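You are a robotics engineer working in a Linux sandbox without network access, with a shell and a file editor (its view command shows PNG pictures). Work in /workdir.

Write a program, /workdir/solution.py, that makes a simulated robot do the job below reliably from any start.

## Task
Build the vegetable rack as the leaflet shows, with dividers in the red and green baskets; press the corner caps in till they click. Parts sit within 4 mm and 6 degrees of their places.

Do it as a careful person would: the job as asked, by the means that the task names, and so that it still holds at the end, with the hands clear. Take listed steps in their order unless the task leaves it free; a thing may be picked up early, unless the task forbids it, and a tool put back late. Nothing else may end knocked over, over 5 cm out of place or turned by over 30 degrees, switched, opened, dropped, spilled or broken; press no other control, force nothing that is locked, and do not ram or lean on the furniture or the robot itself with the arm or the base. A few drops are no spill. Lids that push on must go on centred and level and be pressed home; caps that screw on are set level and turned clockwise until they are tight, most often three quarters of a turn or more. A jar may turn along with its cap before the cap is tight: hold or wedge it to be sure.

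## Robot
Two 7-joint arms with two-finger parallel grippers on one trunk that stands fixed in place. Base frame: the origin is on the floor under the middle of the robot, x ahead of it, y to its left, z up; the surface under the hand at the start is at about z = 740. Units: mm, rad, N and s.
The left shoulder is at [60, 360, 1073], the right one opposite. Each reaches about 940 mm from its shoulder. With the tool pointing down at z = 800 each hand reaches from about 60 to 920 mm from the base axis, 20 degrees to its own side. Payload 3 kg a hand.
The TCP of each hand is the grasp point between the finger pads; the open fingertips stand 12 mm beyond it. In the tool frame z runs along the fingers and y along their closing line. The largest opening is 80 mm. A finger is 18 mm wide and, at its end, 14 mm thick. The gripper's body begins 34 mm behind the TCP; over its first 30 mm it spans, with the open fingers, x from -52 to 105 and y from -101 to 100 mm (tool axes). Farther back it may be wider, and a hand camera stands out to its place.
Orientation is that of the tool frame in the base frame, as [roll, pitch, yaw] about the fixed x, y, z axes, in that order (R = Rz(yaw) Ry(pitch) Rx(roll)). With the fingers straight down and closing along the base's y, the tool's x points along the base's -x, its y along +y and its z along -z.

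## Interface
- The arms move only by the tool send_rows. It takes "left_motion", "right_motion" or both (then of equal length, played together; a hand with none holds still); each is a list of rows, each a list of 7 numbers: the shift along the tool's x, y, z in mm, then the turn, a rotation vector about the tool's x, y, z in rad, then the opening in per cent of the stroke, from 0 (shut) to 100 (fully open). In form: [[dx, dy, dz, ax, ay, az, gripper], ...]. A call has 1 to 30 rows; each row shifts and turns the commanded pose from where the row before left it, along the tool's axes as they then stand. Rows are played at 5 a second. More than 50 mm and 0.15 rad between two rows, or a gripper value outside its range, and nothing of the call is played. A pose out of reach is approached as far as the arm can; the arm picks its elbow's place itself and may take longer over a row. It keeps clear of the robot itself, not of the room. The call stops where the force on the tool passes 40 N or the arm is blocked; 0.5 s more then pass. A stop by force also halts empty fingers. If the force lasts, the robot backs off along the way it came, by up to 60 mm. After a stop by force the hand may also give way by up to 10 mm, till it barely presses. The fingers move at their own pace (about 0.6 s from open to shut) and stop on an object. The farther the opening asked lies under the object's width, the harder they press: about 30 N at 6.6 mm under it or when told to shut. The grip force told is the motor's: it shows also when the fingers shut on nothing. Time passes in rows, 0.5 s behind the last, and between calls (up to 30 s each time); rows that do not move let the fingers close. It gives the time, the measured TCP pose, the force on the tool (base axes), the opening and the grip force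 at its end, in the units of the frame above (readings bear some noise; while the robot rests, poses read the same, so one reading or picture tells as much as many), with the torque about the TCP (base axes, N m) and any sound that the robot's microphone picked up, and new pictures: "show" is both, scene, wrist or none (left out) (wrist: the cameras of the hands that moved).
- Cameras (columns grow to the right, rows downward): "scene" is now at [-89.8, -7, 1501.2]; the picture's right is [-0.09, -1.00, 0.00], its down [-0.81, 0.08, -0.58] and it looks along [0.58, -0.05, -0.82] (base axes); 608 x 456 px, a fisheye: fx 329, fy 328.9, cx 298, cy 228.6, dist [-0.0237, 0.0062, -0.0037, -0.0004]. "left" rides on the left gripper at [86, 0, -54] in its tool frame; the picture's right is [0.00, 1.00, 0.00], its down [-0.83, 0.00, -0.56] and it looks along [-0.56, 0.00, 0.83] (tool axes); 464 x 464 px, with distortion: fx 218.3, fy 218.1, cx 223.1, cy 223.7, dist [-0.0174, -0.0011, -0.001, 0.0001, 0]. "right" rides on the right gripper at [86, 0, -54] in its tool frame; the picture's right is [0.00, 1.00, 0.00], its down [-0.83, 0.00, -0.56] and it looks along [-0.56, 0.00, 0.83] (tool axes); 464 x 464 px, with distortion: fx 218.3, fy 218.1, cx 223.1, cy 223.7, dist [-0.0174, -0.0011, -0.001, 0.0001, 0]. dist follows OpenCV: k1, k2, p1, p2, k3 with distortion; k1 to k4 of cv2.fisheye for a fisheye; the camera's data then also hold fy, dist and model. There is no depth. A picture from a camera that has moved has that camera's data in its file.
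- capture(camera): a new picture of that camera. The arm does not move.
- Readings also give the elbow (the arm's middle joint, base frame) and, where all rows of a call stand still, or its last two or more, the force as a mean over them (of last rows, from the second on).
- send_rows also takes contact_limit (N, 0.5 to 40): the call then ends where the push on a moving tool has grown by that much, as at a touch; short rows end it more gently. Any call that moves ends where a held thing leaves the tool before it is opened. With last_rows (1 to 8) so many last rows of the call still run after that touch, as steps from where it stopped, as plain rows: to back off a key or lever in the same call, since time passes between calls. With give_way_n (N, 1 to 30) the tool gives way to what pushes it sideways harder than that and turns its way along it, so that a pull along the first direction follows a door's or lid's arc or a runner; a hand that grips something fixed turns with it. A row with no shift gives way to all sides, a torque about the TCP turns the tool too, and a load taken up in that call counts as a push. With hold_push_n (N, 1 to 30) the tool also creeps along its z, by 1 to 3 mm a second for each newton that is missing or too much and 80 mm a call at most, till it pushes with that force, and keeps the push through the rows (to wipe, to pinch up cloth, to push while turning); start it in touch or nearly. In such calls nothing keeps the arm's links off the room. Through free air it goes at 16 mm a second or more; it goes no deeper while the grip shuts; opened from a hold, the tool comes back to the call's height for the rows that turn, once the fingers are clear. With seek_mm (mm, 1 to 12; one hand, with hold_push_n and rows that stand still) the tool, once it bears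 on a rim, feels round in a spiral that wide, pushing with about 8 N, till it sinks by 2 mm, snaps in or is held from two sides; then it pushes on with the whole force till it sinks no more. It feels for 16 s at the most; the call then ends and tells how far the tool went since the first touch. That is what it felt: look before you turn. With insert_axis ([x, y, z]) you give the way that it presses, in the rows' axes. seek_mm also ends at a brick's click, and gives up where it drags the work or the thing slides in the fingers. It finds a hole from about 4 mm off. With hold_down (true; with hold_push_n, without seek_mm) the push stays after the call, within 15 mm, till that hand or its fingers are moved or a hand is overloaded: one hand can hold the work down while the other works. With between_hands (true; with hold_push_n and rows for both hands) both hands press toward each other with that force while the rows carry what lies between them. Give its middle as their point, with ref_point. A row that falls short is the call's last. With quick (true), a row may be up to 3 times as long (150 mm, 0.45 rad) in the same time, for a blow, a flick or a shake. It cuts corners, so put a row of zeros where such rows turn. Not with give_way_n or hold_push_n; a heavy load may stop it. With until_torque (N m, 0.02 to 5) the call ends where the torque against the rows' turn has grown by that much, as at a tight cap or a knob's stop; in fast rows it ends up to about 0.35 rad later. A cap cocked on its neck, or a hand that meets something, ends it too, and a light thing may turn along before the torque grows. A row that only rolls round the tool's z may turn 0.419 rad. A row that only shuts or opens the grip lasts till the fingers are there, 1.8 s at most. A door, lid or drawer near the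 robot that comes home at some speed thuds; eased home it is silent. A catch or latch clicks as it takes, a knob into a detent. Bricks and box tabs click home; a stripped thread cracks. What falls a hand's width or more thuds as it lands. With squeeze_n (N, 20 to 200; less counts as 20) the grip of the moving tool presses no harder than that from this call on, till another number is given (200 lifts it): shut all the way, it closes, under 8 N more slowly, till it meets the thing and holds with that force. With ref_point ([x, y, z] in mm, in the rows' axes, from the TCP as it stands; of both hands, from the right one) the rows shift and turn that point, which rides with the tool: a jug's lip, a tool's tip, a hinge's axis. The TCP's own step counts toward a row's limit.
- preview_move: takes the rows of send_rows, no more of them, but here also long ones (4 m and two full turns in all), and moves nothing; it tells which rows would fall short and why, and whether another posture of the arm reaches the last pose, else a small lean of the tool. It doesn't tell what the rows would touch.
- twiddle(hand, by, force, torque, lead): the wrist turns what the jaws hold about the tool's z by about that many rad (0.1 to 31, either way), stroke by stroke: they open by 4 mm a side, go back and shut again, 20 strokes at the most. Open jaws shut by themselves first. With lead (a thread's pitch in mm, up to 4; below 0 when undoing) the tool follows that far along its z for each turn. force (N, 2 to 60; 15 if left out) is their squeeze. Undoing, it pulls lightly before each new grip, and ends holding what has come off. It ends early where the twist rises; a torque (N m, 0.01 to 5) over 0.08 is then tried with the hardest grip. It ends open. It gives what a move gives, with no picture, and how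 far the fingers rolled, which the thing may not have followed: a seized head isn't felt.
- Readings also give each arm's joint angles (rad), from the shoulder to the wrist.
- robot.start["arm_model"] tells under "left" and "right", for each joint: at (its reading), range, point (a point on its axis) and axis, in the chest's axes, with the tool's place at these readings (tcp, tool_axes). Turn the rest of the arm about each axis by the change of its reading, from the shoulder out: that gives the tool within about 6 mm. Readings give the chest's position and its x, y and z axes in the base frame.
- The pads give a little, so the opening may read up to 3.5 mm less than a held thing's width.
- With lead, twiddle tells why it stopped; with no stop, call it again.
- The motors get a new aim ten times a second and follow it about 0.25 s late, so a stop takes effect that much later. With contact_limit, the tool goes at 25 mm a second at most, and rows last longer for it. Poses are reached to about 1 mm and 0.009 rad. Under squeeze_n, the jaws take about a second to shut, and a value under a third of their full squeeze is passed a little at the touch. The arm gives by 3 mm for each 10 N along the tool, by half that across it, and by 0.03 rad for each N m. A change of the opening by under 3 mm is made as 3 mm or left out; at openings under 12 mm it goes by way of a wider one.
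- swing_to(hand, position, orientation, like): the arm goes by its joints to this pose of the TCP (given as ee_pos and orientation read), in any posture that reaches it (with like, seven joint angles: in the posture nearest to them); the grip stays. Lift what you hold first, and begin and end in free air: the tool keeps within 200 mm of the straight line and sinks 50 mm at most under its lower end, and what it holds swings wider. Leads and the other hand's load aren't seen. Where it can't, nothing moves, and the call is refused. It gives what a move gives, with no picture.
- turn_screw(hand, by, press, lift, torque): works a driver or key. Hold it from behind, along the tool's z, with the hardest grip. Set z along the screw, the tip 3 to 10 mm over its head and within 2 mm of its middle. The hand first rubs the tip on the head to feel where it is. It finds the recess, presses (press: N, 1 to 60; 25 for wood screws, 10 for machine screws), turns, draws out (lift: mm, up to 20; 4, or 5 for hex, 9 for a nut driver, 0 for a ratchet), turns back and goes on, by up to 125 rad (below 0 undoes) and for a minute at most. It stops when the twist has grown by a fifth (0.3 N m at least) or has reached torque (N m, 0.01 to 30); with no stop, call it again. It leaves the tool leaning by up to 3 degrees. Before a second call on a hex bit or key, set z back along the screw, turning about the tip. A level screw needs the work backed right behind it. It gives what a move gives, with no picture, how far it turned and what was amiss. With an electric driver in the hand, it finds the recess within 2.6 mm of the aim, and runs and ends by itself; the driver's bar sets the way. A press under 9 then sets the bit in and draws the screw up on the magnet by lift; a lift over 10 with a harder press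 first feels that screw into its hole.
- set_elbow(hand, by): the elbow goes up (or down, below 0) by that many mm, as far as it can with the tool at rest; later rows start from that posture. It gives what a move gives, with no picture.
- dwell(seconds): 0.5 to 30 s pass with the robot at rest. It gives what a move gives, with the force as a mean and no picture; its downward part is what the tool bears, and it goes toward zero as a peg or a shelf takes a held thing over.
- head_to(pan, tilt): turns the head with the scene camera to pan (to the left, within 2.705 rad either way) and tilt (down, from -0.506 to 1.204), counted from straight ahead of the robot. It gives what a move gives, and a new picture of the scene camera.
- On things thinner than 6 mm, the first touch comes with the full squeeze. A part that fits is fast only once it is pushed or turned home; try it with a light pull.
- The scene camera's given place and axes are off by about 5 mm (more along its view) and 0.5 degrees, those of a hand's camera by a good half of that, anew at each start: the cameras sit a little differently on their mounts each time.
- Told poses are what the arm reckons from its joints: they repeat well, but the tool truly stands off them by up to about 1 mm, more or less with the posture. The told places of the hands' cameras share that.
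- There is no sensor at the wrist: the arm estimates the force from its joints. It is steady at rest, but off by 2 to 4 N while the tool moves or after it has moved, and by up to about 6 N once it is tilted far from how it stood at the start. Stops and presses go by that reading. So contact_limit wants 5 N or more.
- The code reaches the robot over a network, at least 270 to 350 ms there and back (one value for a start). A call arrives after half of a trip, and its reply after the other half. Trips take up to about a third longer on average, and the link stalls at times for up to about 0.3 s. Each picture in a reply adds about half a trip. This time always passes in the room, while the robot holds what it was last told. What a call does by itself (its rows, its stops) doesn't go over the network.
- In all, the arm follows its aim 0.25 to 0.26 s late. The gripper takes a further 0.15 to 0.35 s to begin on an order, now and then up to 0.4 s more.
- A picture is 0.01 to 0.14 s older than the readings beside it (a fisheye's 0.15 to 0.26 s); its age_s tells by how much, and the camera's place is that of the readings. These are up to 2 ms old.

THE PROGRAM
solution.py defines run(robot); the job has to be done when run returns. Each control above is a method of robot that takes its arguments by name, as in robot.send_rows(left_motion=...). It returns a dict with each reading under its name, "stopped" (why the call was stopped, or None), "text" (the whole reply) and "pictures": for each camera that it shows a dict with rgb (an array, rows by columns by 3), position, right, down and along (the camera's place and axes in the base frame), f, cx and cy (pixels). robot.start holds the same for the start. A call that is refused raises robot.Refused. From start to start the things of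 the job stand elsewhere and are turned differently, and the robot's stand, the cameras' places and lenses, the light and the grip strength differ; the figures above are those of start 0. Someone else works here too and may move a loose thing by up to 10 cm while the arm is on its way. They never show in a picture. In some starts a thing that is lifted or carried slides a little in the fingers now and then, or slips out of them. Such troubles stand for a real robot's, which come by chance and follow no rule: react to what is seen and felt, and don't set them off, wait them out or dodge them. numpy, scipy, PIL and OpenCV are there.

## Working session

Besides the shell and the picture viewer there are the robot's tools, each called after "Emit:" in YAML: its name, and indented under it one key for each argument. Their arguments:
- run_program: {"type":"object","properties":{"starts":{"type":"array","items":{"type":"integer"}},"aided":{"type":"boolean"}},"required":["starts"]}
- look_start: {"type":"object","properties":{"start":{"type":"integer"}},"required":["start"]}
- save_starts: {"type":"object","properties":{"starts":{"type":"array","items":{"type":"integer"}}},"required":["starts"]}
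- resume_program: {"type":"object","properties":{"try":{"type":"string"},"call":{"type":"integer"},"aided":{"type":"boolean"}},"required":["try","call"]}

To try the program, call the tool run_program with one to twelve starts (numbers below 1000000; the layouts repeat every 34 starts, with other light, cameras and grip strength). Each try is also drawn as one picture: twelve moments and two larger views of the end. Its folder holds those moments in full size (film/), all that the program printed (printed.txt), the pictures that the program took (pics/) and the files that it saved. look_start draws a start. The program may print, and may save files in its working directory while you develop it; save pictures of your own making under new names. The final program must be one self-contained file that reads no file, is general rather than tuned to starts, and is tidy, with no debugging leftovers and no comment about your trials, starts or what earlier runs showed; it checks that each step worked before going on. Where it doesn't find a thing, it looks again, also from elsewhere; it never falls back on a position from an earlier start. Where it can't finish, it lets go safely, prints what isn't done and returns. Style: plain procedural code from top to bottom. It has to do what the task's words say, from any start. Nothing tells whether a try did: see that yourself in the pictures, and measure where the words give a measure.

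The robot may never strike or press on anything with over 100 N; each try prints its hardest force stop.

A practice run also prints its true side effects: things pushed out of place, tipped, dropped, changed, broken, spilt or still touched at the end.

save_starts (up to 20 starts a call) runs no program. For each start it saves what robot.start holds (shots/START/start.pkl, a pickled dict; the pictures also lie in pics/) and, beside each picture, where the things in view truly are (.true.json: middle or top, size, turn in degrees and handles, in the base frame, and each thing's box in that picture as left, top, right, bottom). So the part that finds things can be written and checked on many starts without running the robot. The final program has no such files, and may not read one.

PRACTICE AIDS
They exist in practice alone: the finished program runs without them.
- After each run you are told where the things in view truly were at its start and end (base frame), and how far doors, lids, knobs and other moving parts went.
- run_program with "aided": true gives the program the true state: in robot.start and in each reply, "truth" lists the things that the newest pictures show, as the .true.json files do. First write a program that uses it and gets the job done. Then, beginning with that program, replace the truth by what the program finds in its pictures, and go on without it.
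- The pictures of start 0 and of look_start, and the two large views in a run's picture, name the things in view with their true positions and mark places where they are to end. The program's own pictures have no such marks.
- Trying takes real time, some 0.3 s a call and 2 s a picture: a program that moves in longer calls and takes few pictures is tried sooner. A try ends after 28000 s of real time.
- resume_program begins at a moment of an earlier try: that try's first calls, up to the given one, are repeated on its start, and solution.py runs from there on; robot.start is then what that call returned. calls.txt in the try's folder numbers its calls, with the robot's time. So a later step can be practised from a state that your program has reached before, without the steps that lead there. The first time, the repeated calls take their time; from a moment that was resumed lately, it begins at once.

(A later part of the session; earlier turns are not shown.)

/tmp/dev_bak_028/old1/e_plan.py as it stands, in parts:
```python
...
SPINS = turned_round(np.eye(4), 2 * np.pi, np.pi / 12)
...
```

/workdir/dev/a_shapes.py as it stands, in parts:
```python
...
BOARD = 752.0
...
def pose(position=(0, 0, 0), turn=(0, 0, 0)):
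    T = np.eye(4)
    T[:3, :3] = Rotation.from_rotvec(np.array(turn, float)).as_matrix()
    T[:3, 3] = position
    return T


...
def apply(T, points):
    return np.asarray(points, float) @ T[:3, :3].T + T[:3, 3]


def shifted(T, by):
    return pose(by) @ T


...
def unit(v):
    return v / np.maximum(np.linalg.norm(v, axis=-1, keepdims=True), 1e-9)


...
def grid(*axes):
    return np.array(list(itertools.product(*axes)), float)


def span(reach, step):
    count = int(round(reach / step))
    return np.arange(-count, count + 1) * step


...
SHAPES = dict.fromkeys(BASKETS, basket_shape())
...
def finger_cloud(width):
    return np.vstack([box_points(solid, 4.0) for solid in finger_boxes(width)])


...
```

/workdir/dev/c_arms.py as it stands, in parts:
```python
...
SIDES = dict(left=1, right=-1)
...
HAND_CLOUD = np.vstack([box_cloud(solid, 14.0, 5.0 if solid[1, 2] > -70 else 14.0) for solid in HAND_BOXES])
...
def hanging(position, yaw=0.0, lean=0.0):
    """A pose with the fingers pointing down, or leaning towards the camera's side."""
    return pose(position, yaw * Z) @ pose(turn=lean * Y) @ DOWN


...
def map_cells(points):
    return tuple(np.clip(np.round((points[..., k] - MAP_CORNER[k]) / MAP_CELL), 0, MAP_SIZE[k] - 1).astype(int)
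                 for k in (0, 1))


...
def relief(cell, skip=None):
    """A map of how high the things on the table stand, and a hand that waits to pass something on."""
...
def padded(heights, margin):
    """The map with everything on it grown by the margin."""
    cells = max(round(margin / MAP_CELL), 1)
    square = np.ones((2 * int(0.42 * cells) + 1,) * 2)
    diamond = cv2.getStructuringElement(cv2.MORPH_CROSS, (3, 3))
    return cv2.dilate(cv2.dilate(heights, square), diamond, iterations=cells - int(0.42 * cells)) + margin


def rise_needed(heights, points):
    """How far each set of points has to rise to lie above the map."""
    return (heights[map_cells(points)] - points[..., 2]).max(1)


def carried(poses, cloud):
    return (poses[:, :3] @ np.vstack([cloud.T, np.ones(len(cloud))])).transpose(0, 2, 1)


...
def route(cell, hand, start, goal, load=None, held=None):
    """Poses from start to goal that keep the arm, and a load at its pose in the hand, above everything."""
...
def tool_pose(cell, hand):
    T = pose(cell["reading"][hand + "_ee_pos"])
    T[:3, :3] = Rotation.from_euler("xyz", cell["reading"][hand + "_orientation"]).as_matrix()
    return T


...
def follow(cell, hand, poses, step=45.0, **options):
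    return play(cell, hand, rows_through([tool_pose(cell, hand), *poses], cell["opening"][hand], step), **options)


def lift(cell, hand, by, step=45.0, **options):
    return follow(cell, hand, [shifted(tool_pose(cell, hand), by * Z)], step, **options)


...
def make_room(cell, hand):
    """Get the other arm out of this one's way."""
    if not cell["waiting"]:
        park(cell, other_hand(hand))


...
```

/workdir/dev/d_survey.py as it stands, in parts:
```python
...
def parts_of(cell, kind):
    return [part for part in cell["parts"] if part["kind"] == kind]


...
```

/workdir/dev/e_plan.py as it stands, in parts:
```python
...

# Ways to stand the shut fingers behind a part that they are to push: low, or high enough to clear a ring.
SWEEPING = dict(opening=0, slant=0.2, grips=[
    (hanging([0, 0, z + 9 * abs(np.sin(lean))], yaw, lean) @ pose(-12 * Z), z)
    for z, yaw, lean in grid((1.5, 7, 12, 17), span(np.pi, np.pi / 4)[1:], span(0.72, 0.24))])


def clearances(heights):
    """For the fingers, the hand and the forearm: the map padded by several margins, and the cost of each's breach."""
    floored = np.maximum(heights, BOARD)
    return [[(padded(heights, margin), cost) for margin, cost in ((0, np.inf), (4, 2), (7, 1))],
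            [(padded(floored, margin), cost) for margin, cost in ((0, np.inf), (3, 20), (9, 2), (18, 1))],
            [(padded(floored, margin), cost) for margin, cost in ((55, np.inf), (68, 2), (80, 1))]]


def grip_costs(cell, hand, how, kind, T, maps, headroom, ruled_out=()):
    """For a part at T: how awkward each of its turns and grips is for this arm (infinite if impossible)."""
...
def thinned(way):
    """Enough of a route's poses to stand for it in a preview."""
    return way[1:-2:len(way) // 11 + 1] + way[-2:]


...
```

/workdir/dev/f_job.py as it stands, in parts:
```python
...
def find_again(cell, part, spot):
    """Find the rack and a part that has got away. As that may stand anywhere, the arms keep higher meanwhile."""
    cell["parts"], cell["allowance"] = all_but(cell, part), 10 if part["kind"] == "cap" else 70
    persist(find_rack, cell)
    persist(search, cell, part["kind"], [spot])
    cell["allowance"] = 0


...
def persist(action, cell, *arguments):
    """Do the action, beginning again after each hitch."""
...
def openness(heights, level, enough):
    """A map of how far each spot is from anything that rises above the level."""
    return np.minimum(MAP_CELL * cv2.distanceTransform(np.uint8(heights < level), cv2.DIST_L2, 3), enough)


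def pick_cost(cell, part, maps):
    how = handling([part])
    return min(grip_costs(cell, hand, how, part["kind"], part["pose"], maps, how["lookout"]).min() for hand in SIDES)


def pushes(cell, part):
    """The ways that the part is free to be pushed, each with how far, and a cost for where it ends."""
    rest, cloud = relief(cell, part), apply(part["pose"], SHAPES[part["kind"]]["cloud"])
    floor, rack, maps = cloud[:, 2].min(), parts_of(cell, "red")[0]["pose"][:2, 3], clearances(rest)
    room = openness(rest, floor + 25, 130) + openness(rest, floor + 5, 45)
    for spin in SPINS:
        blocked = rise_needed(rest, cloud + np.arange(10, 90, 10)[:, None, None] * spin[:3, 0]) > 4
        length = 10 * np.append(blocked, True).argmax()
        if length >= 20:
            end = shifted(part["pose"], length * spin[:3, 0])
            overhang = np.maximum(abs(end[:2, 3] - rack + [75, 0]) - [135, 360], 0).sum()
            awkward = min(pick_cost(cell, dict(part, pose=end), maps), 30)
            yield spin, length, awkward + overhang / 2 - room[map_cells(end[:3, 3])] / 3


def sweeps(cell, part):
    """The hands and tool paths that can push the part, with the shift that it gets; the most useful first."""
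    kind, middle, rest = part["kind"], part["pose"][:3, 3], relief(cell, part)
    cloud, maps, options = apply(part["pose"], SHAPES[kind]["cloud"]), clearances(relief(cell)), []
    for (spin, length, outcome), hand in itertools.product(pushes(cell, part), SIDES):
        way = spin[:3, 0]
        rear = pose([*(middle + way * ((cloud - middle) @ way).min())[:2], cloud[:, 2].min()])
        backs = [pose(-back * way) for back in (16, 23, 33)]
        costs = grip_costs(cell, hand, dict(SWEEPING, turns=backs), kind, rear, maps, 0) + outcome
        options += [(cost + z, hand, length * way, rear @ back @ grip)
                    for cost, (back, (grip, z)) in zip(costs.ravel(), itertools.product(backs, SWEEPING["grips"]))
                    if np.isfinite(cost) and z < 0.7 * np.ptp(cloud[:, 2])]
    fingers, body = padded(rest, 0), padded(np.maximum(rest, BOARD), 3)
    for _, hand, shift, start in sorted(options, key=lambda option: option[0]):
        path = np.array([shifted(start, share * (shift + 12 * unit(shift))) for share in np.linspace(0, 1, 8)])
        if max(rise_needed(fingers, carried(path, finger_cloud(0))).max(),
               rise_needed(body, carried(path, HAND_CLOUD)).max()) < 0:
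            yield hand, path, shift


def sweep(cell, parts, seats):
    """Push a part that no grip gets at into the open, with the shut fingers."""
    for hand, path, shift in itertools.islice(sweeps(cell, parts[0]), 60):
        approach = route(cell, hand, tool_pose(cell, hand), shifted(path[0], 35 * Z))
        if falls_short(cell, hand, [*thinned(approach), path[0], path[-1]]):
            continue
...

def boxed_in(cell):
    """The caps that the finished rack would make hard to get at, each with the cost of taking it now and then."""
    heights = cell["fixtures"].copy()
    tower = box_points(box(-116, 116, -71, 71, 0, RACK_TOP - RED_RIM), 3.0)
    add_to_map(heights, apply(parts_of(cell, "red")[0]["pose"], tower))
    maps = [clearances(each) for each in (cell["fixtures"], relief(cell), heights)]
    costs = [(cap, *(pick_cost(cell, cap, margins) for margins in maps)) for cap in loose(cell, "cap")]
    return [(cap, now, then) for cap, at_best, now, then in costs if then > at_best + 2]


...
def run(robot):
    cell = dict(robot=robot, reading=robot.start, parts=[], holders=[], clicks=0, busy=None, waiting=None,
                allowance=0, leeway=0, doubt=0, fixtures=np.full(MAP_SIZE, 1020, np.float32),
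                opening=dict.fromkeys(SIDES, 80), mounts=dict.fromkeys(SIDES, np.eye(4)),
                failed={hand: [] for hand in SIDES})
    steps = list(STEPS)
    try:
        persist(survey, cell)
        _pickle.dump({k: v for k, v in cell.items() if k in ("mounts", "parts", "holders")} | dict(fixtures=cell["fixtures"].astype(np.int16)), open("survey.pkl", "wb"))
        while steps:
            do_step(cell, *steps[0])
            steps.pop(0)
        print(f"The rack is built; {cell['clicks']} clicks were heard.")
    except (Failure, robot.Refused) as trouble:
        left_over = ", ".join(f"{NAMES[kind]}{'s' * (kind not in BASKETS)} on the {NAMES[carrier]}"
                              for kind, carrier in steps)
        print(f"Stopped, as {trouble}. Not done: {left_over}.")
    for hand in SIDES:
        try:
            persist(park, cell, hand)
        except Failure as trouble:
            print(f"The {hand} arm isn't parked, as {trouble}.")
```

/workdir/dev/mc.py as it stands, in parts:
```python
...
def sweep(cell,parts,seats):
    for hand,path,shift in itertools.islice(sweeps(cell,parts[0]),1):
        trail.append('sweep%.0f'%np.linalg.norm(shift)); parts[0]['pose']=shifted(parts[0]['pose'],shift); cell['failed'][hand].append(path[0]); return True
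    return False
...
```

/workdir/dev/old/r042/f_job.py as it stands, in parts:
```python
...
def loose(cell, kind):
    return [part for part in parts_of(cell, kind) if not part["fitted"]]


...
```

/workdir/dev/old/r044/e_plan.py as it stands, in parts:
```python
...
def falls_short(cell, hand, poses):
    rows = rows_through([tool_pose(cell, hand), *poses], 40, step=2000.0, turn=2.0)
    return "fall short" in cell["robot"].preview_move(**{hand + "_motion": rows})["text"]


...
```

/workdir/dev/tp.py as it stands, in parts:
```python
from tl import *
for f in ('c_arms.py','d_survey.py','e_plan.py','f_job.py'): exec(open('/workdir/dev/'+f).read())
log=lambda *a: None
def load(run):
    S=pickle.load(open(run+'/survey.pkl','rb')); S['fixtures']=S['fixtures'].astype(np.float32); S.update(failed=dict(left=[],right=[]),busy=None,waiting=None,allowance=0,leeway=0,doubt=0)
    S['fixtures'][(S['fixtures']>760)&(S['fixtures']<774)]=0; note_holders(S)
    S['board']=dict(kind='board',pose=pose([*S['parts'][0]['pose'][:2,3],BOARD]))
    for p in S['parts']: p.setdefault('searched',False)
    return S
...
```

```bash
cd /workdir/dev && cat > /tmp/e1.py <<'E'
def sub(f,a,b):
    s=open(f).read(); assert s.count(a)==1,(f,a,s.count(a)); open(f,'w').write(s.replace(a,b))
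sub('e_plan.py','''# Ways to stand the shut fingers behind a part that they are to push: low, or high enough to clear a ring.
SWEEPING = dict(opening=0, slant=0.2, grips=[
    (hanging([0, 0, z + 9 * abs(np.sin(lean))], yaw, lean) @ pose(-12 * Z), z)
    for z, yaw, lean in grid((1.5, 7, 12, 17), span(np.pi, np.pi / 4)[1:], span(0.72, 0.24))])
''','''# Ways to stand the tips of the shut fingers on a spot, to shift a part from there.
SWEEPING = dict(opening=0, slant=0.2, grips=[
    (hanging(9 * abs(np.sin(lean)) * Z, yaw, lean) @ pose(-12 * Z), 0)
    for yaw, lean in grid(span(np.pi, np.pi / 4)[1:], span(0.96, 0.24))])
''')
s=open('f_job.py').read()
a=s.index('def pushes('); b=s.index('def boxed_in(')
s=s[:a]+'''def pushes(cell, part):
    """The ways that the part is free to be pushed, grazing things at most; each with how far, and a cost for its end."""
    rest, cloud = relief(cell, part), apply(part["pose"], SHAPES[part["kind"]]["cloud"])
    floor, rack, maps = cloud[:, 2].min(), parts_of(cell, "red")[0]["pose"][:2, 3], clearances(rest)
    room = openness(rest, floor + 25, 130) + openness(rest, floor + 5, 45)
    for way, side in (spin[:3, :2].T for spin in SPINS):
        slim = cloud - np.clip((cloud - part["pose"][:3, 3]) @ side, -3, 3)[:, None] * side
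        blocked = rise_needed(rest, slim + np.arange(10, 110, 10)[:, None, None] * way) > 4
        length = 10 * np.append(blocked, True).argmax()
        if length >= 20:
            end = shifted(part["pose"], length * way)
            overhang = np.maximum(abs(end[:2, 3] - rack + [75, 0]) - [135, 360], 0).sum()
            awkward = min(pick_cost(cell, dict(part, pose=end), maps), 30)
            yield way, side, length, awkward + overhang / 2 - room[map_cells(end[:3, 3])] / 3


def sweeps(cell, part):
    """The hands and tool paths that can shift the part, with the shift that it gets; the most useful first.

    The fingertips push it from behind, low and squarely if they can, or else drag it along by its top.
    """
    kind, rest, maps, options = part["kind"], relief(cell, part), clearances(relief(cell)), []
    cloud = apply(part["pose"], SHAPES[kind]["cloud"])
    foot, height = np.append(part["pose"][:2, 3], cloud[:, 2].min()), np.ptp(cloud[:, 2])
    for (way, side, length, outcome), hand in itertools.product(pushes(cell, part), SIDES):
        rear = foot + way * ((cloud - foot) @ way).min()
        tips = [(rear - back * way + aside * side + up * Z, 0, up + abs(aside))
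                for back, aside, up in grid((16, 23, 33), (-7, 0, 7), (1.5, 7, 12, 17)) if up < max(height - 4.5, 2)]
        tips += [(foot + along * way + (height + 1.5) * Z, 4, 28) for along in span(kind == "post", 1) * 18]
        spots = dict(SWEEPING, turns=[pose(tip - foot) for tip, _, _ in tips])
        for (tip, dip, cost), costs in zip(tips, grip_costs(cell, hand, spots, kind, pose(foot), maps, 0)):
            cost += outcome + 15 * sum(np.linalg.norm(tip - tried) < 10 for tried in cell["swept"])
            options += [(cost + more, hand, length * way, tip, dip, grip)
                        for more, (grip, _) in zip(costs, SWEEPING["grips"]) if np.isfinite(more)]
    fingers, body = padded(rest, 0), padded(np.maximum(rest, BOARD), 3)
    for _, hand, shift, tip, dip, grip in sorted(options, key=lambda option: option[0]):
        path = np.array([shifted(grip, tip - dip * Z + share * (shift + (12 - 3 * dip) * unit(shift)))
                         for share in np.linspace(0, 1, 8)])
        if max(rise_needed(fingers, carried(path, finger_cloud(0))).max(),
               rise_needed(body, carried(path, HAND_CLOUD)).max()) < 0:
            yield hand, path, shift, tip


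def sweep(cell, parts, seats):
    """Shift a part that no grip gets at into the open, with the shut fingers."""
    for hand, path, shift, tip in itertools.islice(sweeps(cell, parts[0]), 60):
        approach = route(cell, hand, tool_pose(cell, hand), shifted(path[0], 35 * Z))
        if falls_short(cell, hand, [*thinned(approach), path[0], path[-1]]):
            continue
        log("NOTE sweep", hand, shift, tip, path[0][:3, 2])
        make_room(cell, hand)
        cell["opening"][hand] = 0
        cell["swept"].append(tip)
        follow(cell, hand, approach[1:])
        with contextlib.suppress(Hitch):
            if not follow(cell, hand, [path[0]], 5.0, contact_limit=9):
                follow(cell, hand, [path[-1]], 5.0, contact_limit=9)
            lift(cell, hand, 50)
        find_again(cell, parts[0], parts[0]["pose"][:3, 3] + shift)
        return True
    return False


'''+s[b:]
open('f_job.py','w').write(s)
sub('f_job.py','failed={hand: [] for hand in SIDES})','failed={hand: [] for hand in SIDES}, swept=[])')
sub('tp.py','busy=None,','swept=[],busy=None,')
sub('mc.py',"for hand,path,shift in itertools.islice(sweeps(cell,parts[0]),1):","for hand,path,shift,tip in itertools.islice(sweeps(cell,parts[0]),1):")
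sub('mc.py',"trail.append('sweep%.0f'%np.linalg.norm(shift));","trail.append('sweep%.0f@%.0f'%(np.linalg.norm(shift),tip[2]-BOARD));")
sub('mc.py',"cell['failed'][hand].append(path[0])","cell['swept'].append(tip)")
E
python3 /tmp/e1.py; cat > t89.py <<'E'
from tp import *
import time
for n,k in (('442','cap'),('443','post')):
    cell,seats=pickle.load(open(f'/tmp/s{n}.pkl','rb')); cell['swept']=[]; part=[p for p in loose(cell,k) if p['searched']][0]; t=time.time()
    print(n,part['pose'][:3,3],part['pose'][:3,2])
    for i in range(6):
      for hand,path,shift,tip in itertools.islice(sweeps(cell,part),1):
        print(hand,shift.round(),'tip',tip.round(1),'axis',path[0][:3,2],'y',path[0][:3,1]); cell['swept'].append(tip)
    print(time.time()-t)
E
python3 t89.py
```

```text
442 [404.92  12.83 762.66] [-0.82  0.32  0.47]
left [-61.  35.   0.] tip [404.9  12.8 780. ] axis [ 0.46  0.   -0.89] y [0. 1. 0.]
left [-61.  35.   0.] tip [404.9  12.8 780. ] axis [ 0.46  0.   -0.89] y [0. 1. 0.]
left [-61.  35.   0.] tip [404.9  12.8 780. ] axis [ 0.46  0.   -0.89] y [0. 1. 0.]
left [30.  0.  0.] tip [354.3  19.8 753.6] axis [ 0.24  0.   -0.97] y [0. 1. 0.]
left [-61.  35.   0.] tip [404.9  12.8 780. ] axis [ 0.46  0.   -0.89] y [0. 1. 0.]
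left [30.  0.  0.] tip [354.3  19.8 764.1] axis [ 0.24  0.   -0.97] y [0. 1. 0.]
15.660478830337524
443 [537.97  80.06 762.99] [ 0.01  1.   -0.  ]
right [  0. 100.   0.] tip [538.   9. 769.] axis [ 0.24 -0.   -0.97] y [-0. -1.  0.]
left [  0. 100.   0.] tip [538.  -1. 769.] axis [ 0.24 -0.   -0.97] y [-0. -1.  0.]
right [  0. 100.   0.] tip [538.   9. 769.] axis [ 0.24 -0.   -0.97] y [-0. -1.  0.]
left [  0. 100.   0.] tip [538.  -1. 769.] axis [ 0.24 -0.   -0.97] y [-0. -1.  0.]
right [  0. 100.   0.] tip [538.   9. 769.] axis [ 0.24 -0.   -0.97] y [-0. -1.  0.]
left [  0. 100.   0.] tip [538.  -1. 769.] axis [ 0.24 -0.   -0.97] y [-0. -1.  0.]
8.801087379455566
```

```bash
cd /workdir/dev && cat z_debug.py | head -70; sed -n 340,375p /workdir/runs/052_start442/calls.txt | awk '{printf "%s %s %s | ", $1,$2,$4}'; cat b.sh bd.sh y_drop.py
```

```text
# ======== development only ========
import pickle as _pickle, time as _time
_LOG = open('log.txt', 'w'); _REC = []
def log(*a): print(*a, file=_LOG, flush=True)
np.set_printoptions(precision=2, suppress=True, linewidth=200)
_TRUTH = [None]
def check(kind, T):
    things = [t for t in _TRUTH[0] or [] if kind in t['name']]
    if not things: return ''
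    c = apply(T, [0, 0, -25 if kind in BASKETS else 1.5 if kind == 'cap' else 0])
    t = min(things, key=lambda t: np.linalg.norm(c - t['centre']))
    return f"| err {c - t['centre']} tilt {np.degrees(np.arccos(min(1, abs(T[2, 2])))):.0f}/{t['tilt']}"
class _Spy:
    def __init__(s, robot): s.r = robot; s.start = robot.start; s.Refused = robot.Refused; s.n = 0; s.last = robot.start
    def __getattr__(s, name):
        def call(**k):
            r = getattr(s.r, name)(**k); s.n += 1
            h = 'left' if 'left_motion' in k else 'right' if 'right_motion' in k else k.get('hand')
            extra = [l[:160] for l in r['text'].split('\n') if not l.startswith(('left_', 'right_', 'time', 'chest', 'head', 'truth', 'left joints', 'right joints', 'pictures'))]
            if 'left_ee_pos' in r: s.last = r
            if name == 'send_rows':
                log(s.n, h[0], len(k[h + '_motion']), k.get('contact_limit', ''), 't', r['time'], r[h + '_ee_pos'], r[h + '_orientation'], 'F', r[h + '_ft_force'], 'w', r[h + '_gripper_width'], 'q', np.array(r[h + '_joint angles']), *extra)
            elif name != 'preview_move': log(s.n, name, k.get('camera', ''), *extra[:2])
            if r.get('pictures'): _TRUTH[0] = r.get('truth')
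            for c in r.get('pictures', {}):
                _REC.append(dict(tag='', n=s.n, cam=c, truth=r.get('truth'), **{a: b for a, b in s.last.items() if a.startswith(('left_', 'right_'))}))
                _pickle.dump(_REC, open('rec.pkl', 'wb'))
            return r
        return call
_run = run
def run(robot):
    t = _time.time()
    try: _run(_Spy(robot))
    finally: log('cpu', _time.process_time(), 'real', _time.time() - t)
340 925.3 capture | 341 928.1 send_rows | 342 928.4 capture | 343 935.3 send_rows | 344 940.7 send_rows | 345 941.0 capture | 346 944.2 send_rows | 347 944.5 capture | 348 947.5 send_rows | 349 947.8 capture | 350 966.5 send_rows | 351 966.8 capture | 352 970.2 send_rows | 353 970.5 capture | 354 973.7 send_rows | 355 974.0 capture | 356 1002.5 preview_move | 357 1006.7 send_rows | 358 1009.4 send_rows | 359 1010.6 send_rows | 360 1017.5 send_rows | 361 1019.9 send_rows | 362 1023.6 swing_to | 363 1029.1 send_rows | 364 1029.4 capture | 365 1032.2 send_rows | 366 1032.5 capture | 367 1035.2 send_rows | 368 1035.5 capture | 369 1042.0 send_rows | 370 1046.7 send_rows | 371 1047.0 capture | 372 1049.9 send_rows | 373 1050.2 capture | 374 1053.0 send_rows | 375 1053.3 capture | #!/bin/bash
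cd /workdir/dev; ./mk.sh a_shapes.py b_vision.py c_arms.py d_survey.py e_plan.py f_job.py z_debug.py
#!/bin/bash
cd /workdir/dev; sed "s/KINDS_HERE/$1/" y_drop.py > y_tmp.py; ./mk.sh a_shapes.py b_vision.py c_arms.py d_survey.py e_plan.py f_job.py y_tmp.py z_debug.py


# ======== development only: own drops ========
import random as _random
_DROP = dict(rng=None, todo=[], n={})
_KINDS = KINDS_HERE
_insert = insert
def insert(cell, plan):
    D, kind = _DROP, plan["part"]["kind"]
    if D["rng"] is None:
        D["rng"] = _random.Random(str(cell["robot"].start["left_ee_pos"]) + str(cell["robot"].start["pictures"]["scene"]["f"]))
        D["todo"] = [(k, D["rng"].randrange(KIT[k])) for k in _KINDS]
    n = D["n"].get(kind, 0); D["n"][kind] = n + 1
    if (kind, n) in D["todo"] and plan["seat"]["base"]["kind"]:
        hand = plan["hand"]
        rows = rows_through(carrying_way(cell, plan, tool_pose(cell, hand), tool_over(plan, 0)), 0)
        k = D["rng"].randrange(1, max(2, int(0.9 * len(rows))))
        if D["rng"].random() < 0.3: k = D["rng"].randrange(3, 6)
        rows = rows[:k + 1]
        for row in rows[-3:]: row[6] = (plan["how"]["opening"] + 8) / 0.8
        cell["opening"][hand] = plan["how"]["opening"] + 8
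        play(cell, hand, rows)
        log("NOTE own drop", kind, n, k, tool_pose(cell, hand)[:3, 3])
        set_jaws(cell, hand, 0)
        if not holds(cell, plan): raise Hitch("own drop")
    return _insert(cell, plan)
```

```bash
cd /workdir/dev && python3 - <<'E'
def sub(f,a,b):
    s=open(f).read(); assert s.count(a)==1,(f,a,s.count(a)); open(f,'w').write(s.replace(a,b))
sub('f_job.py','''            if not follow(cell, hand, [path[0]], 5.0, contact_limit=9):
                follow(cell, hand, [path[-1]], 5.0, contact_limit=9)
''','''            follow(cell, hand, [path[0]], 5.0, contact_limit=9)
            short = tool_pose(cell, hand)[2, 3] - path[0][2, 3]
            if short < 12:
                follow(cell, hand, [shifted(T, max(short - 2, 0) * Z) for T in path[::7]], 5.0, contact_limit=14)
''')
E
cat > y_tmp.py <<'E'


def run(robot):
    n, kind = ("442", "cap") if robot.start["time"] > 600 else ("443", "post")
    S, seats = _pickle.load(open(f"/tmp/s{n}.pkl", "rb"))
    cell = S; cell.update(robot=robot, reading=robot.start, clicks=0, swept=[], opening=dict.fromkeys(SIDES, 80))
    persist(fit_one, cell, kind, seats, False)
    for hand in SIDES: persist(park, cell, hand)
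E
cp /tmp/s442.pkl /tmp/s443.pkl /workdir/dev/; sed -i 's#/tmp/s{n}#/workdir/dev/s{n}#' y_tmp.py; ./mk.sh a_shapes.py b_vision.py c_arms.py d_survey.py e_plan.py f_job.py y_tmp.py z_debug.py
```

```text
built
```

Emit:
resume_program:
  try: "052_start443"
  call: 107

```text
start 443: the program ran to its end; ended at 383 s after 33 calls; force stops 0; side effects: none; picture: runs/053_start443/film.png
truly, at the start (base frame, mm): yellow rack basket middle [620.0, 295.0, 777.0], turned -90.0 degrees; green rack basket middle [691.0, -297.0, 777.0], turned -145.0 degrees; rack post middle [485.0, 170.0, 800.0], turned -90.0 degrees; rack post middle [485.0, 235.0, 800.0], turned -90.0 degrees; rack post middle [415.0, 170.0, 800.0], turned -90.0 degrees; rack post middle [415.0, 235.0, 800.0], turned -90.0 degrees; rack post middle [485.0, -130.0, 800.0], turned -90.0 degrees; rack post middle [485.0, -195.0, 800.0], turned -90.0 degrees; rack post middle [415.0, -130.0, 800.0], turned -90.0 degrees; rack post middle [415.0, -195.0, 800.0], turned -90.0 degrees; basket divider middle [450.0, 95.0, 780.0], turned -90.0 degrees; basket divider middle [450.0, 45.0, 780.0], turned -90.0 degrees; basket divider middle [450.0, -5.0, 780.0], turned -90.0 degrees; basket divider middle [450.0, -55.0, 780.0], turned -90.0 degrees; corner cap middle [352.0, 235.0, 753.0], turned 114.0 degrees; corner cap middle [485.0, 374.0, 765.0], turned 70.0 degrees
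truly, at the end (base frame, mm): yellow rack basket middle [620.0, 295.0, 777.0], turned -90.0 degrees; green rack basket middle [691.0, -297.0, 777.0], turned -145.0 degrees; rack post middle [537.0, 156.0, 763.0], turned 180.0 degrees; rack post middle [679.0, -83.0, 840.0], turned -105.0 degrees; rack post middle [415.0, 170.0, 800.0], turned -90.0 degrees; rack post middle [415.0, 235.0, 800.0], turned -90.0 degrees; rack post middle [485.0, -130.0, 800.0], turned -90.0 degrees; rack post middle [485.0, -195.0, 800.0], turned -90.0 degrees; rack post middle [415.0, -130.0, 800.0], turned -90.0 degrees; rack post middle [415.0, -195.0, 800.0], turned -90.0 degrees; basket divider middle [450.0, 95.0, 780.0], turned -90.0 degrees; basket divider middle [621.0, 56.0, 792.0], turned -90.0 degrees; basket divider middle [621.0, -17.0, 792.0], turned -90.0 degrees; basket divider middle [450.0, -55.0, 780.0], turned -90.0 degrees; corner cap middle [352.0, 235.0, 753.0], turned 114.0 degrees; corner cap middle [485.0, 374.0, 765.0], turned 70.0 degrees
Trying again, as the post needs a new grip.
```

Emit:
resume_program:
  try: "052_start442"
  call: 355

```text
start 442: the program ran to its end; ended at 2355 s after 433 calls; force stops 0; side effects: none; picture: runs/054_start442/film.png
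truly, at the start (base frame, mm): yellow rack basket middle [520.0, 195.0, 777.0], turned -90.0 degrees; green rack basket middle [558.0, -379.0, 777.0], turned -152.0 degrees; rack post middle [385.0, 70.0, 800.0], turned -90.0 degrees; rack post middle [385.0, 135.0, 800.0], turned -90.0 degrees; rack post middle [315.0, 70.0, 800.0], turned -90.0 degrees; rack post middle [315.0, 135.0, 800.0], turned -90.0 degrees; rack post middle [385.0, -230.0, 800.0], turned -90.0 degrees; rack post middle [385.0, -295.0, 800.0], turned -90.0 degrees; rack post middle [315.0, -230.0, 800.0], turned -90.0 degrees; rack post middle [315.0, -295.0, 800.0], turned -90.0 degrees; basket divider middle [350.0, -5.0, 780.0], turned -90.0 degrees; basket divider middle [350.0, -55.0, 780.0], turned -90.0 degrees; basket divider middle [350.0, -105.0, 780.0], turned -90.0 degrees; basket divider middle [350.0, -155.0, 780.0], turned -90.0 degrees; corner cap middle [384.0, 305.0, 765.0], turned 124.0 degrees; corner cap middle [276.0, 280.0, 765.0], turned -112.0 degrees
truly, at the end (base frame, mm): yellow rack basket middle [520.0, -80.0, 895.0], turned -90.0 degrees; green rack basket middle [521.0, -80.0, 1005.0], turned -90.0 degrees; rack post middle [462.0, 23.0, 840.0], turned -106.0 degrees; rack post middle [462.0, 23.0, 950.0], turned -76.0 degrees; rack post middle [578.0, 23.0, 950.0], turned -90.0 degrees; rack post middle [461.0, -184.0, 840.0], turned -90.0 degrees; rack post middle [462.0, -183.0, 950.0], turned -90.0 degrees; basket divider middle [521.0, -44.0, 1012.0], turned -90.0 degrees; basket divider middle [520.0, -117.0, 792.0], turned -90.0 degrees; basket divider middle [520.0, -117.0, 1012.0], turned -90.0 degrees; corner cap middle [579.0, 23.0, 1032.0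], turned 108.0 degrees; corner cap middle [463.0, 23.0, 1032.0], turned 114.0 degrees; corner cap middle [462.0, -183.0, 1032.0], turned -56.0 degrees; corner cap middle [578.0, -183.0, 1032.0], turned 23.0 degrees; chai holder middle [380.0, 740.0, 749.0], turned -90.0 degrees; enamel tumbler middle [545.0, 635.0, 778.0], turned -90.0 degrees
Trying again, as the cap needs a new grip.
Trying again, as the cap needs a new grip.
Trying again, as the cap needs a new grip.
Trying again, as the left arm stopped: stopped in row 10 (left hand): the held thing left the tool; the commanded pose is now the measured one.
Trying again, as the cap needs a new grip.
Trying again, as the cap needs a new grip.
Trying again, as the cap needs a new grip.
Trying again, as the cap needs a new grip.
Trying again, as the cap needs a new grip.
Trying again, as the cap needs a new grip.
Trying again, as the cap needs a new grip.
Trying again, as the cap needs a new grip.
```

```bash
cd /workdir/runs; cat 053_start443/log.txt | cut -c1-230 | grep -v capture | head -50; echo ------; grep -E "NOTE|PLAN|HITCH|HOME|DOWN" 054_start442/log.txt | grep -v "NOTE search\|NOTE rack" | cut -c1-200 | head -90
```

```text
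PLAN post left inf [537.97  80.06 762.99] [678.45 -85.31 840.  ] [ 2.06 -0.59 -0.32  2.19  0.73  0.52] [ 0.  0. 19.]
NOTE sweep left [  0. 100.   0.] [537.97  -0.97 768.99] [ 0.24 -0.   -0.97]
3 l 28  t 310.2 [535.0, -2.0, 818.1] [-3.138, -0.24, -0.007] F [-0.4, -1.2, 1.3] w 0.0 q [ 0.01  0.64  0.64  2.08 -1.06  0.56 -1.71]
4 l 8 9 t 312.7 [535.9, -1.2, 782.4] [-3.138, -0.239, 0.005] F [1.7, -1.2, 0.6] w 0.0 q [ 0.04  0.72  0.59  2.04 -1.15  0.54 -1.64]
5 l 24 14 t 318.3 [535.3, 112.6, 782.7] [3.136, -0.241, -0.002] F [-1.1, -3.1, 1.3] w 0.0 q [-0.14  0.59  0.52  2.25 -1.24  0.36 -1.7 ]
6 l 2  t 319.5 [535.3, 112.5, 832.1] [3.137, -0.239, 0.0] F [0.5, -1.2, -0.1] w 0.0 q [-0.24  0.46  0.64  2.32 -1.04  0.4  -1.85]
7 l 16  t 323.6 [618.9, 62.6, 950.7] [3.136, 0.0, 1.599] F [0.5, -1.3, -1.4] w 80.0 q [-0.08  0.46  0.63  1.86 -0.34  0.92 -0.84]
9 l 8  t 326.6 [582.9, 41.6, 949.5] [-3.136, -0.003, 2.597] F [0.8, -0.4, 0.7] w 80.0 q [ 0.06  0.38  0.53  1.95 -0.24  0.88  0.16]
11 l 8  t 329.6 [580.2, -1.2, 950.1] [3.138, 0.0, -2.693] F [0.9, -0.2, 0.0] w 80.0 q [ 0.27  0.41  0.36  1.86 -0.18  0.9   1.17]
NOTE rack 0.83 [-0.23  0.91  0.16] 
13 l 21  t 336.1 [546.3, 279.6, 921.7] [3.138, 0.005, 1.476] F [1.1, -2.7, 0.1] w 80.0 q [-0.33  0.08  0.48  2.41 -0.05  0.65 -1.46]
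15 l 13  t 340.2 [496.8, 195.5, 951.0] [3.136, -0.003, 2.785] F [0.8, -0.2, 0.8] w 80.0 q [-0.22 -0.07  0.59  2.48  0.05  0.72 -0.03]
17 l 10  t 343.6 [501.3, 152.1, 927.8] [-3.141, -0.002, -2.503] F [-2.7, 0.2, -0.7] w 80.0 q [-0.19  0.06  0.63  2.43 -0.05  0.67  1.12]
NOTE search post [537.97 180.06 752.  ] [(np.float64(0.84), array([537.29, 155.62, 762.89]), np.float64(-0.0), np.True_), (np.float64(0.8), array([537.09, 155.67, 763.21]), np.float64(-0.0), np.True_), (np.float64(0.8), array([537
NOTE found post 0.84 [537.29 155.62 762.89] -0.0 
PLAN post left inf [537.29 155.62 762.89] [677.76 -84.64 840.  ] [ 1.93 -0.63 -0.24  2.19  0.73  0.52] [ 0.  0. 19.]
PLAN post left -6.0 [486.04 233.87 799.8 ] [677.76 -84.64 840.  ] [-0.5  -0.   -0.   -0.43 -0.   -0.  ] [ 0.  0. 19.]
21 l 13  t 356.8 [485.9, 234.3, 873.9] [-3.142, 0.004, 2.356] F [0.3, -2.7, 2.9] w 43.9 q [-0.48  0.1   0.74  2.59 -0.14  0.48 -0.4 ]
PRE post 0.76 [-0.16  0.29 -0.04] 
23 l 12 9 t 360.6 [486.6, 234.0, 818.4] [-3.142, 0.004, 2.356] F [-0.6, -1.8, 2.8] w 43.9 q [-0.36  0.29  0.57  2.56 -0.44  0.36 -0.18]
24 l 1  t 362.1 [486.6, 234.2, 818.5] [3.142, 0.004, 2.358] F [-0.5, -1.8, 2.7] w 21.3 q [-0.36  0.29  0.57  2.56 -0.44  0.36 -0.18]
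25 l 15  t 365.9 [678.4, -84.9, 922.7] [3.134, -0.002, 2.089] F [-1.2, 0.0, -1.3] w 21.3 q [ 0.25  0.95  0.62  1.15 -0.54  1.2  -0.2 ]
HELD post 0.92 [ 0.84 -1.14  0.78] [0.01 0.01 0.  ] 
RACK red 0.98 [ 1.01  0.53 -0.11] -0.0 
27 l 3  t 368.1 [678.6, -84.8, 889.2] [3.14, 0.007, 2.089] F [-0.8, -1.8, 0.9] w 21.3 q [ 0.25  0.98  0.6   1.17 -0.55  1.14 -0.2 ]
28 l 10 8 t 371.1 [679.7, -84.2, 858.7] [3.133, 0.009, 2.089] F [-1.4, -3.0, 0.4] w 21.3 q [ 0.26  1.02  0.58  1.18 -0.56  1.08 -0.19] stopped in row 10 (left hand): the force on the tool changed by as much as was asked; the comma
DOWN post False True -1.1
29 l 1  t 372.4 [679.7, -84.2, 858.7] [3.133, 0.009, 2.089] F [-1.2, -3.0, 0.2] w 44.3 q [ 0.26  1.02  0.58  1.18 -0.56  1.08 -0.19]
30 l 2  t 373.6 [679.4, -84.2, 908.5] [3.134, 0.009, 2.089] F [-0.3, -0.8, 0.4] w 44.3 q [ 0.25  0.95  0.6   1.17 -0.53  1.15 -0.2 ]
HOME post 0.92 [0.69 0.61 0.27] [-0.  0. -0.] 
32 l 30  t 381.1 [397.6, 653.3, 1125.5] [-3.14, 0.002, -2.792] F [1.6, -0.7, -0.6] w 44.3 q [-0.93 -0.35  0.19  2.29  0.07  1.19 -0.43]
33 l 3  t 382.6 [332.4, 672.2, 1147.9] [-3.138, 0.005, -2.644] F [1.4, -2.1, -0.8] w 44.3 q [-0.99 -0.46  0.11  2.34  0.06  1.26 -0.41]
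cpu 17.019936473 real 45.93502640724182
------
PLAN cap left inf [404.92  12.83 762.66] [ 463.98   22.73 1030.  ] [-2.72 -0.17  0.38  2.27  1.15  0.96] [-1.99  0.   11.83]
PLAN cap left inf [404.92  12.83 762.66] [ 351.68 -435.44  763.  ] [-2.72 -0.17  0.38  1.21  0.39 -0.15] [-1.99  0.   11.83]
PLAN cap left inf [404.92  12.83 762.66] [ 420.    -80.44 1020.  ] [-2.73 -0.82  1.89 -2.63  1.37  0.76] [  0.   0. -14.]
NOTE sweep left [-60.62  35.     0.  ] [404.92  12.83 780.05] [ 0.46  0.   -0.89]
NOTE found cap 0.81 [399.09  13.61 764.2 ] -0.0 
PLAN cap left inf [399.09  13.61 764.2 ] [ 463.49   21.19 1030.  ] [-2.77  0.03 -0.07  2.27  1.15  0.97] [-1.99  0.   11.83]
PLAN cap left inf [399.09  13.61 764.2 ] [ 351.44 -436.84  763.  ] [-2.77  0.03 -0.07  1.21  0.39 -0.15] [-1.99  0.   11.83]
PLAN cap left inf [399.09  13.61 764.2 ] [ 420.    -81.84 1020.  ] [-2.79 -0.55  1.47 -2.63  1.37  0.76] [  0.   0. -14.]
NOTE sweep left [-60.62  35.     0.  ] [399.09  13.61 777.7 ] [ 0.46  0.   -0.89]
NOTE found cap 0.75 [377.36  27.93 767.07] -1.0 
PLAN cap left inf [377.36  27.93 767.07] [ 463.64   21.4  1030.  ] [ 0.8  -1.18  1.14  2.27  1.15  0.97] [-1.99  0.   11.83]
PLAN cap left inf [377.36  27.93 767.07] [ 351.53 -436.66  763.  ] [ 0.8  -1.18  1.14  1.21  0.39 -0.15] [-1.99  0.   11.83]
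PLAN cap left inf [377.36  27.93 767.07] [ 420.    -81.66 1020.  ] [ 0.81 -0.    0.   -2.63  1.37  0.76] [  0.   0. -14.]
NOTE sweep left [-57.96 -15.53   0.  ] [421.    39.63 764.07] [ 0.46  0.   -0.89]
NOTE found cap 0.8 [330.78  22.61 766.84] -1.0 
PLAN cap left inf [330.78  22.61 766.84] [ 463.58   21.44 1030.  ] [ 0.89 -1.28  1.03  2.27  1.15  0.97] [-1.99  0.   11.83]
PLAN cap left inf [330.78  22.61 766.84] [ 351.48 -436.62  763.  ] [ 0.89 -1.28  1.03  1.21  0.39 -0.15] [-1.99  0.   11.83]
PLAN cap right 26.0 [330.78  22.61 766.84] [ 420.    -81.62 1180.  ] [-0.62  0.   -0.   -0.94  1.27 -0.93] [  0.   0. -14.]
PLAN cap left 14.7 [ 419.72  -81.7  1179.4 ] [ 463.58   21.44 1030.  ] [-0.7  -0.53 -0.63  1.48 -0.75  0.07] [ 0.    1.36 16.92]
HITCH the left arm stopped: stopped in row 10 (left hand): the held thing left the tool; the commanded pose is now the measured one
NOTE found cap 0.69 [554.65 -99.33 993.73] 0.46 
PLAN cap left inf [554.65 -99.33 993.73] [ 463.54   21.33 1030.  ] [-1.03  0.08 -1.3   2.27  1.15  0.97] [-1.99  0.   11.83]
PLAN cap left inf [554.65 -99.33 993.73] [ 351.47 -436.71  763.  ] [-1.03  0.08 -1.3   1.21  0.39 -0.15] [-1.99  0.   11.83]
PLAN cap left inf [554.65 -99.33 993.73] [ 420.    -81.71 1020.  ] [-2.79 -2.04 -0.17 -2.63  1.37  0.76] [  0.   0. -14.]
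NOTE sweep right [ 0. 30.  0.] [ 554.65  -99.33 1010.71] [ 0.  0. -1.]
NOTE found cap 0.7 [552.23 -95.45 994.81] 0.47 
PLAN cap left inf [552.23 -95.45 994.81] [ 464.29   21.81 1030.  ] [-2.24 -0.33  0.26  2.27  1.15  0.96] [-1.99  0.   11.83]
PLAN cap left inf [552.23 -95.45 994.81] [ 352.05 -436.32  763.  ] [-2.24 -0.33  0.26  1.21  0.39 -0.15] [-1.99  0.   11.83]
PLAN cap left inf [552.23 -95.45 994.81] [ 420.    -81.32 1020.  ] [-2.27 -1.58  1.32 -2.63  1.37  0.76] [  0.   0. -14.]
NOTE sweep right [19.32 -5.18  0.  ] [503.36 -82.36 991.23] [ 0.  0. -1.]
NOTE found cap 0.7 [ 556.36 -100.17 1000.21] -0.46 
PLAN cap left inf [ 556.36 -100.17 1000.21] [ 464.46   21.82 1030.  ] [ 1.   -1.14 -0.59  2.27  1.15  0.96] [-1.99  0.   11.83]
PLAN cap left inf [ 556.36 -100.17 1000.21] [ 352.25 -436.3   763.  ] [ 1.   -1.14 -0.59  1.21  0.39 -0.15] [-1.99  0.   11.83]
PLAN cap left inf [ 556.36 -100.17 1000.21] [ 420.   -81.3 1020. ] [ 1.94  0.74 -0.81 -2.63  1.37  0.76] [  0.   0. -14.]
NOTE sweep right [ 0. 30.  0.] [ 556.36 -100.17 1012.74] [ 0.  0. -1.]
NOTE found cap 0.69 [557.26 -90.88 998.56] -0.33 
PLAN cap left inf [557.26 -90.88 998.56] [ 464.59   21.82 1030.  ] [ 0.77 -0.93 -0.29  2.27  1.15  0.96] [-1.99  0.   11.83]
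PLAN cap left inf [557.26 -90.88 998.56] [ 352.28 -436.35  763.  ] [ 0.77 -0.93 -0.29  1.21  0.39 -0.15] [-1.99  0.   11.83]
PLAN cap left inf [557.26 -90.88 998.56] [ 420.    -81.35 1020.  ] [ 1.56  0.76 -0.97 -2.63  1.37  0.76] [  0.   0. -14.]
NOTE sweep right [-17.32 -10.     0.  ] [ 557.26  -90.88 1011.68] [ 0.  0. -1.]
NOTE found cap 0.74 [559.32 -96.74 996.4 ] -0.0 
PLAN cap left inf [559.32 -96.74 996.4 ] [ 464.56   21.77 1030.  ] [-2.36  0.05 -0.05  2.27  1.15  0.96] [-1.99  0.   11.83]
PLAN cap left inf [559.32 -96.74 996.4 ] [ 352.29 -436.39  763.  ] [-2.36  0.05 -0.05  1.21  0.39 -0.15] [-1.99  0.   11.83]
PLAN cap left inf [559.32 -96.74 996.4 ] [ 420.    -81.39 1020.  ] [-2.38 -1.08  1.14 -2.63  1.37  0.76] [  0.   0. -14.]
NOTE sweep right [-15.    25.98   0.  ] [ 559.32  -96.74 1009.9 ] [ 0.  0. -1.]
NOTE found cap 0.64 [550.09 -80.55 996.96] 0.0 
PLAN cap left inf [550.09 -80.55 996.96] [ 464.43   21.93 1030.  ] [-2.36  0.05 -0.05  2.27  1.15  0.96] [-1.99  0.   11.83]
PLAN cap left inf [550.09 -80.55 996.96] [ 352.09 -436.25  763.  ] [-2.36  0.05 -0.05  1.21  0.39 -0.15] [-1.99  0.   11.83]
PLAN cap left inf [550.09 -80.55 996.96] [ 420.    -81.25 1020.  ] [-2.38 -1.08  1.14 -2.63  1.37  0.76] [  0.   0. -14.]
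NOTE sweep right [19.32  5.18  0.  ] [511.63 -90.86 991.96] [ 0.  0. -1.]
NOTE found cap 0.67 [571.59 -84.49 995.07] 0.47 
PLAN cap left inf [571.59 -84.49 995.07] [ 464.63   21.75 1030.  ] [-3.43  0.12  0.4   2.27  1.15  0.96] [-1.99  0.   11.83]
PLAN cap left inf [571.59 -84.49 995.07] [ 352.31 -436.43  763.  ] [-3.43  0.12  0.4   1.21  0.39 -0.15] [-1.99  0.   11.83]
PLAN cap left inf [571.59 -84.49 995.07] [ 420.    -81.43 1020.  ] [-3.42  0.57  1.98 -2.63  1.37  0.76] [  0.   0. -14.]
NOTE sweep right [-90.   0.   0.] [ 571.59  -84.49 1012.46] [ 0.  0. -1.]
NOTE found cap 0.73 [543.57 -80.38 999.22] -1.0 
PLAN cap left inf [543.57 -80.38 999.22] [ 464.5    22.01 1030.  ] [ 0.74 -1.1   1.22  2.27  1.15  0.96] [-1.99  0.   11.83]
PLAN cap left inf [543.57 -80.38 999.22] [ 352.23 -436.14  763.  ] [ 0.74 -1.1   1.22  1.21  0.39 -0.15] [-1.99  0.   11.83]
PLAN cap left 26.5 [543.57 -80.38 999.22] [ 500.    -81.14 1180.  ] [-0.83 -0.    0.   -0.8  -1.13 -1.09] [  0.   0. -14.]
PLAN cap right 29.7 [ 499.93  -80.6  1179.58] [315.64  70.33 767.5 ] [-1.03  0.71 -0.42 -1.84 -0.72 -0.2 ] [-0.   -1.36 16.92]
DOWN cap False True -1.7
PLAN cap right 3.7 [315.64  70.33 767.5 ] [ 464.5    22.01 1030.  ] [-0.27  0.   -0.   -0.29  0.   -0.  ] [ 0. -0. 14.]
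DOWN cap False True 0.4
HOME cap 0.74 [-0.23  0.38  0.36] [ 0. -0. -0.] 
```

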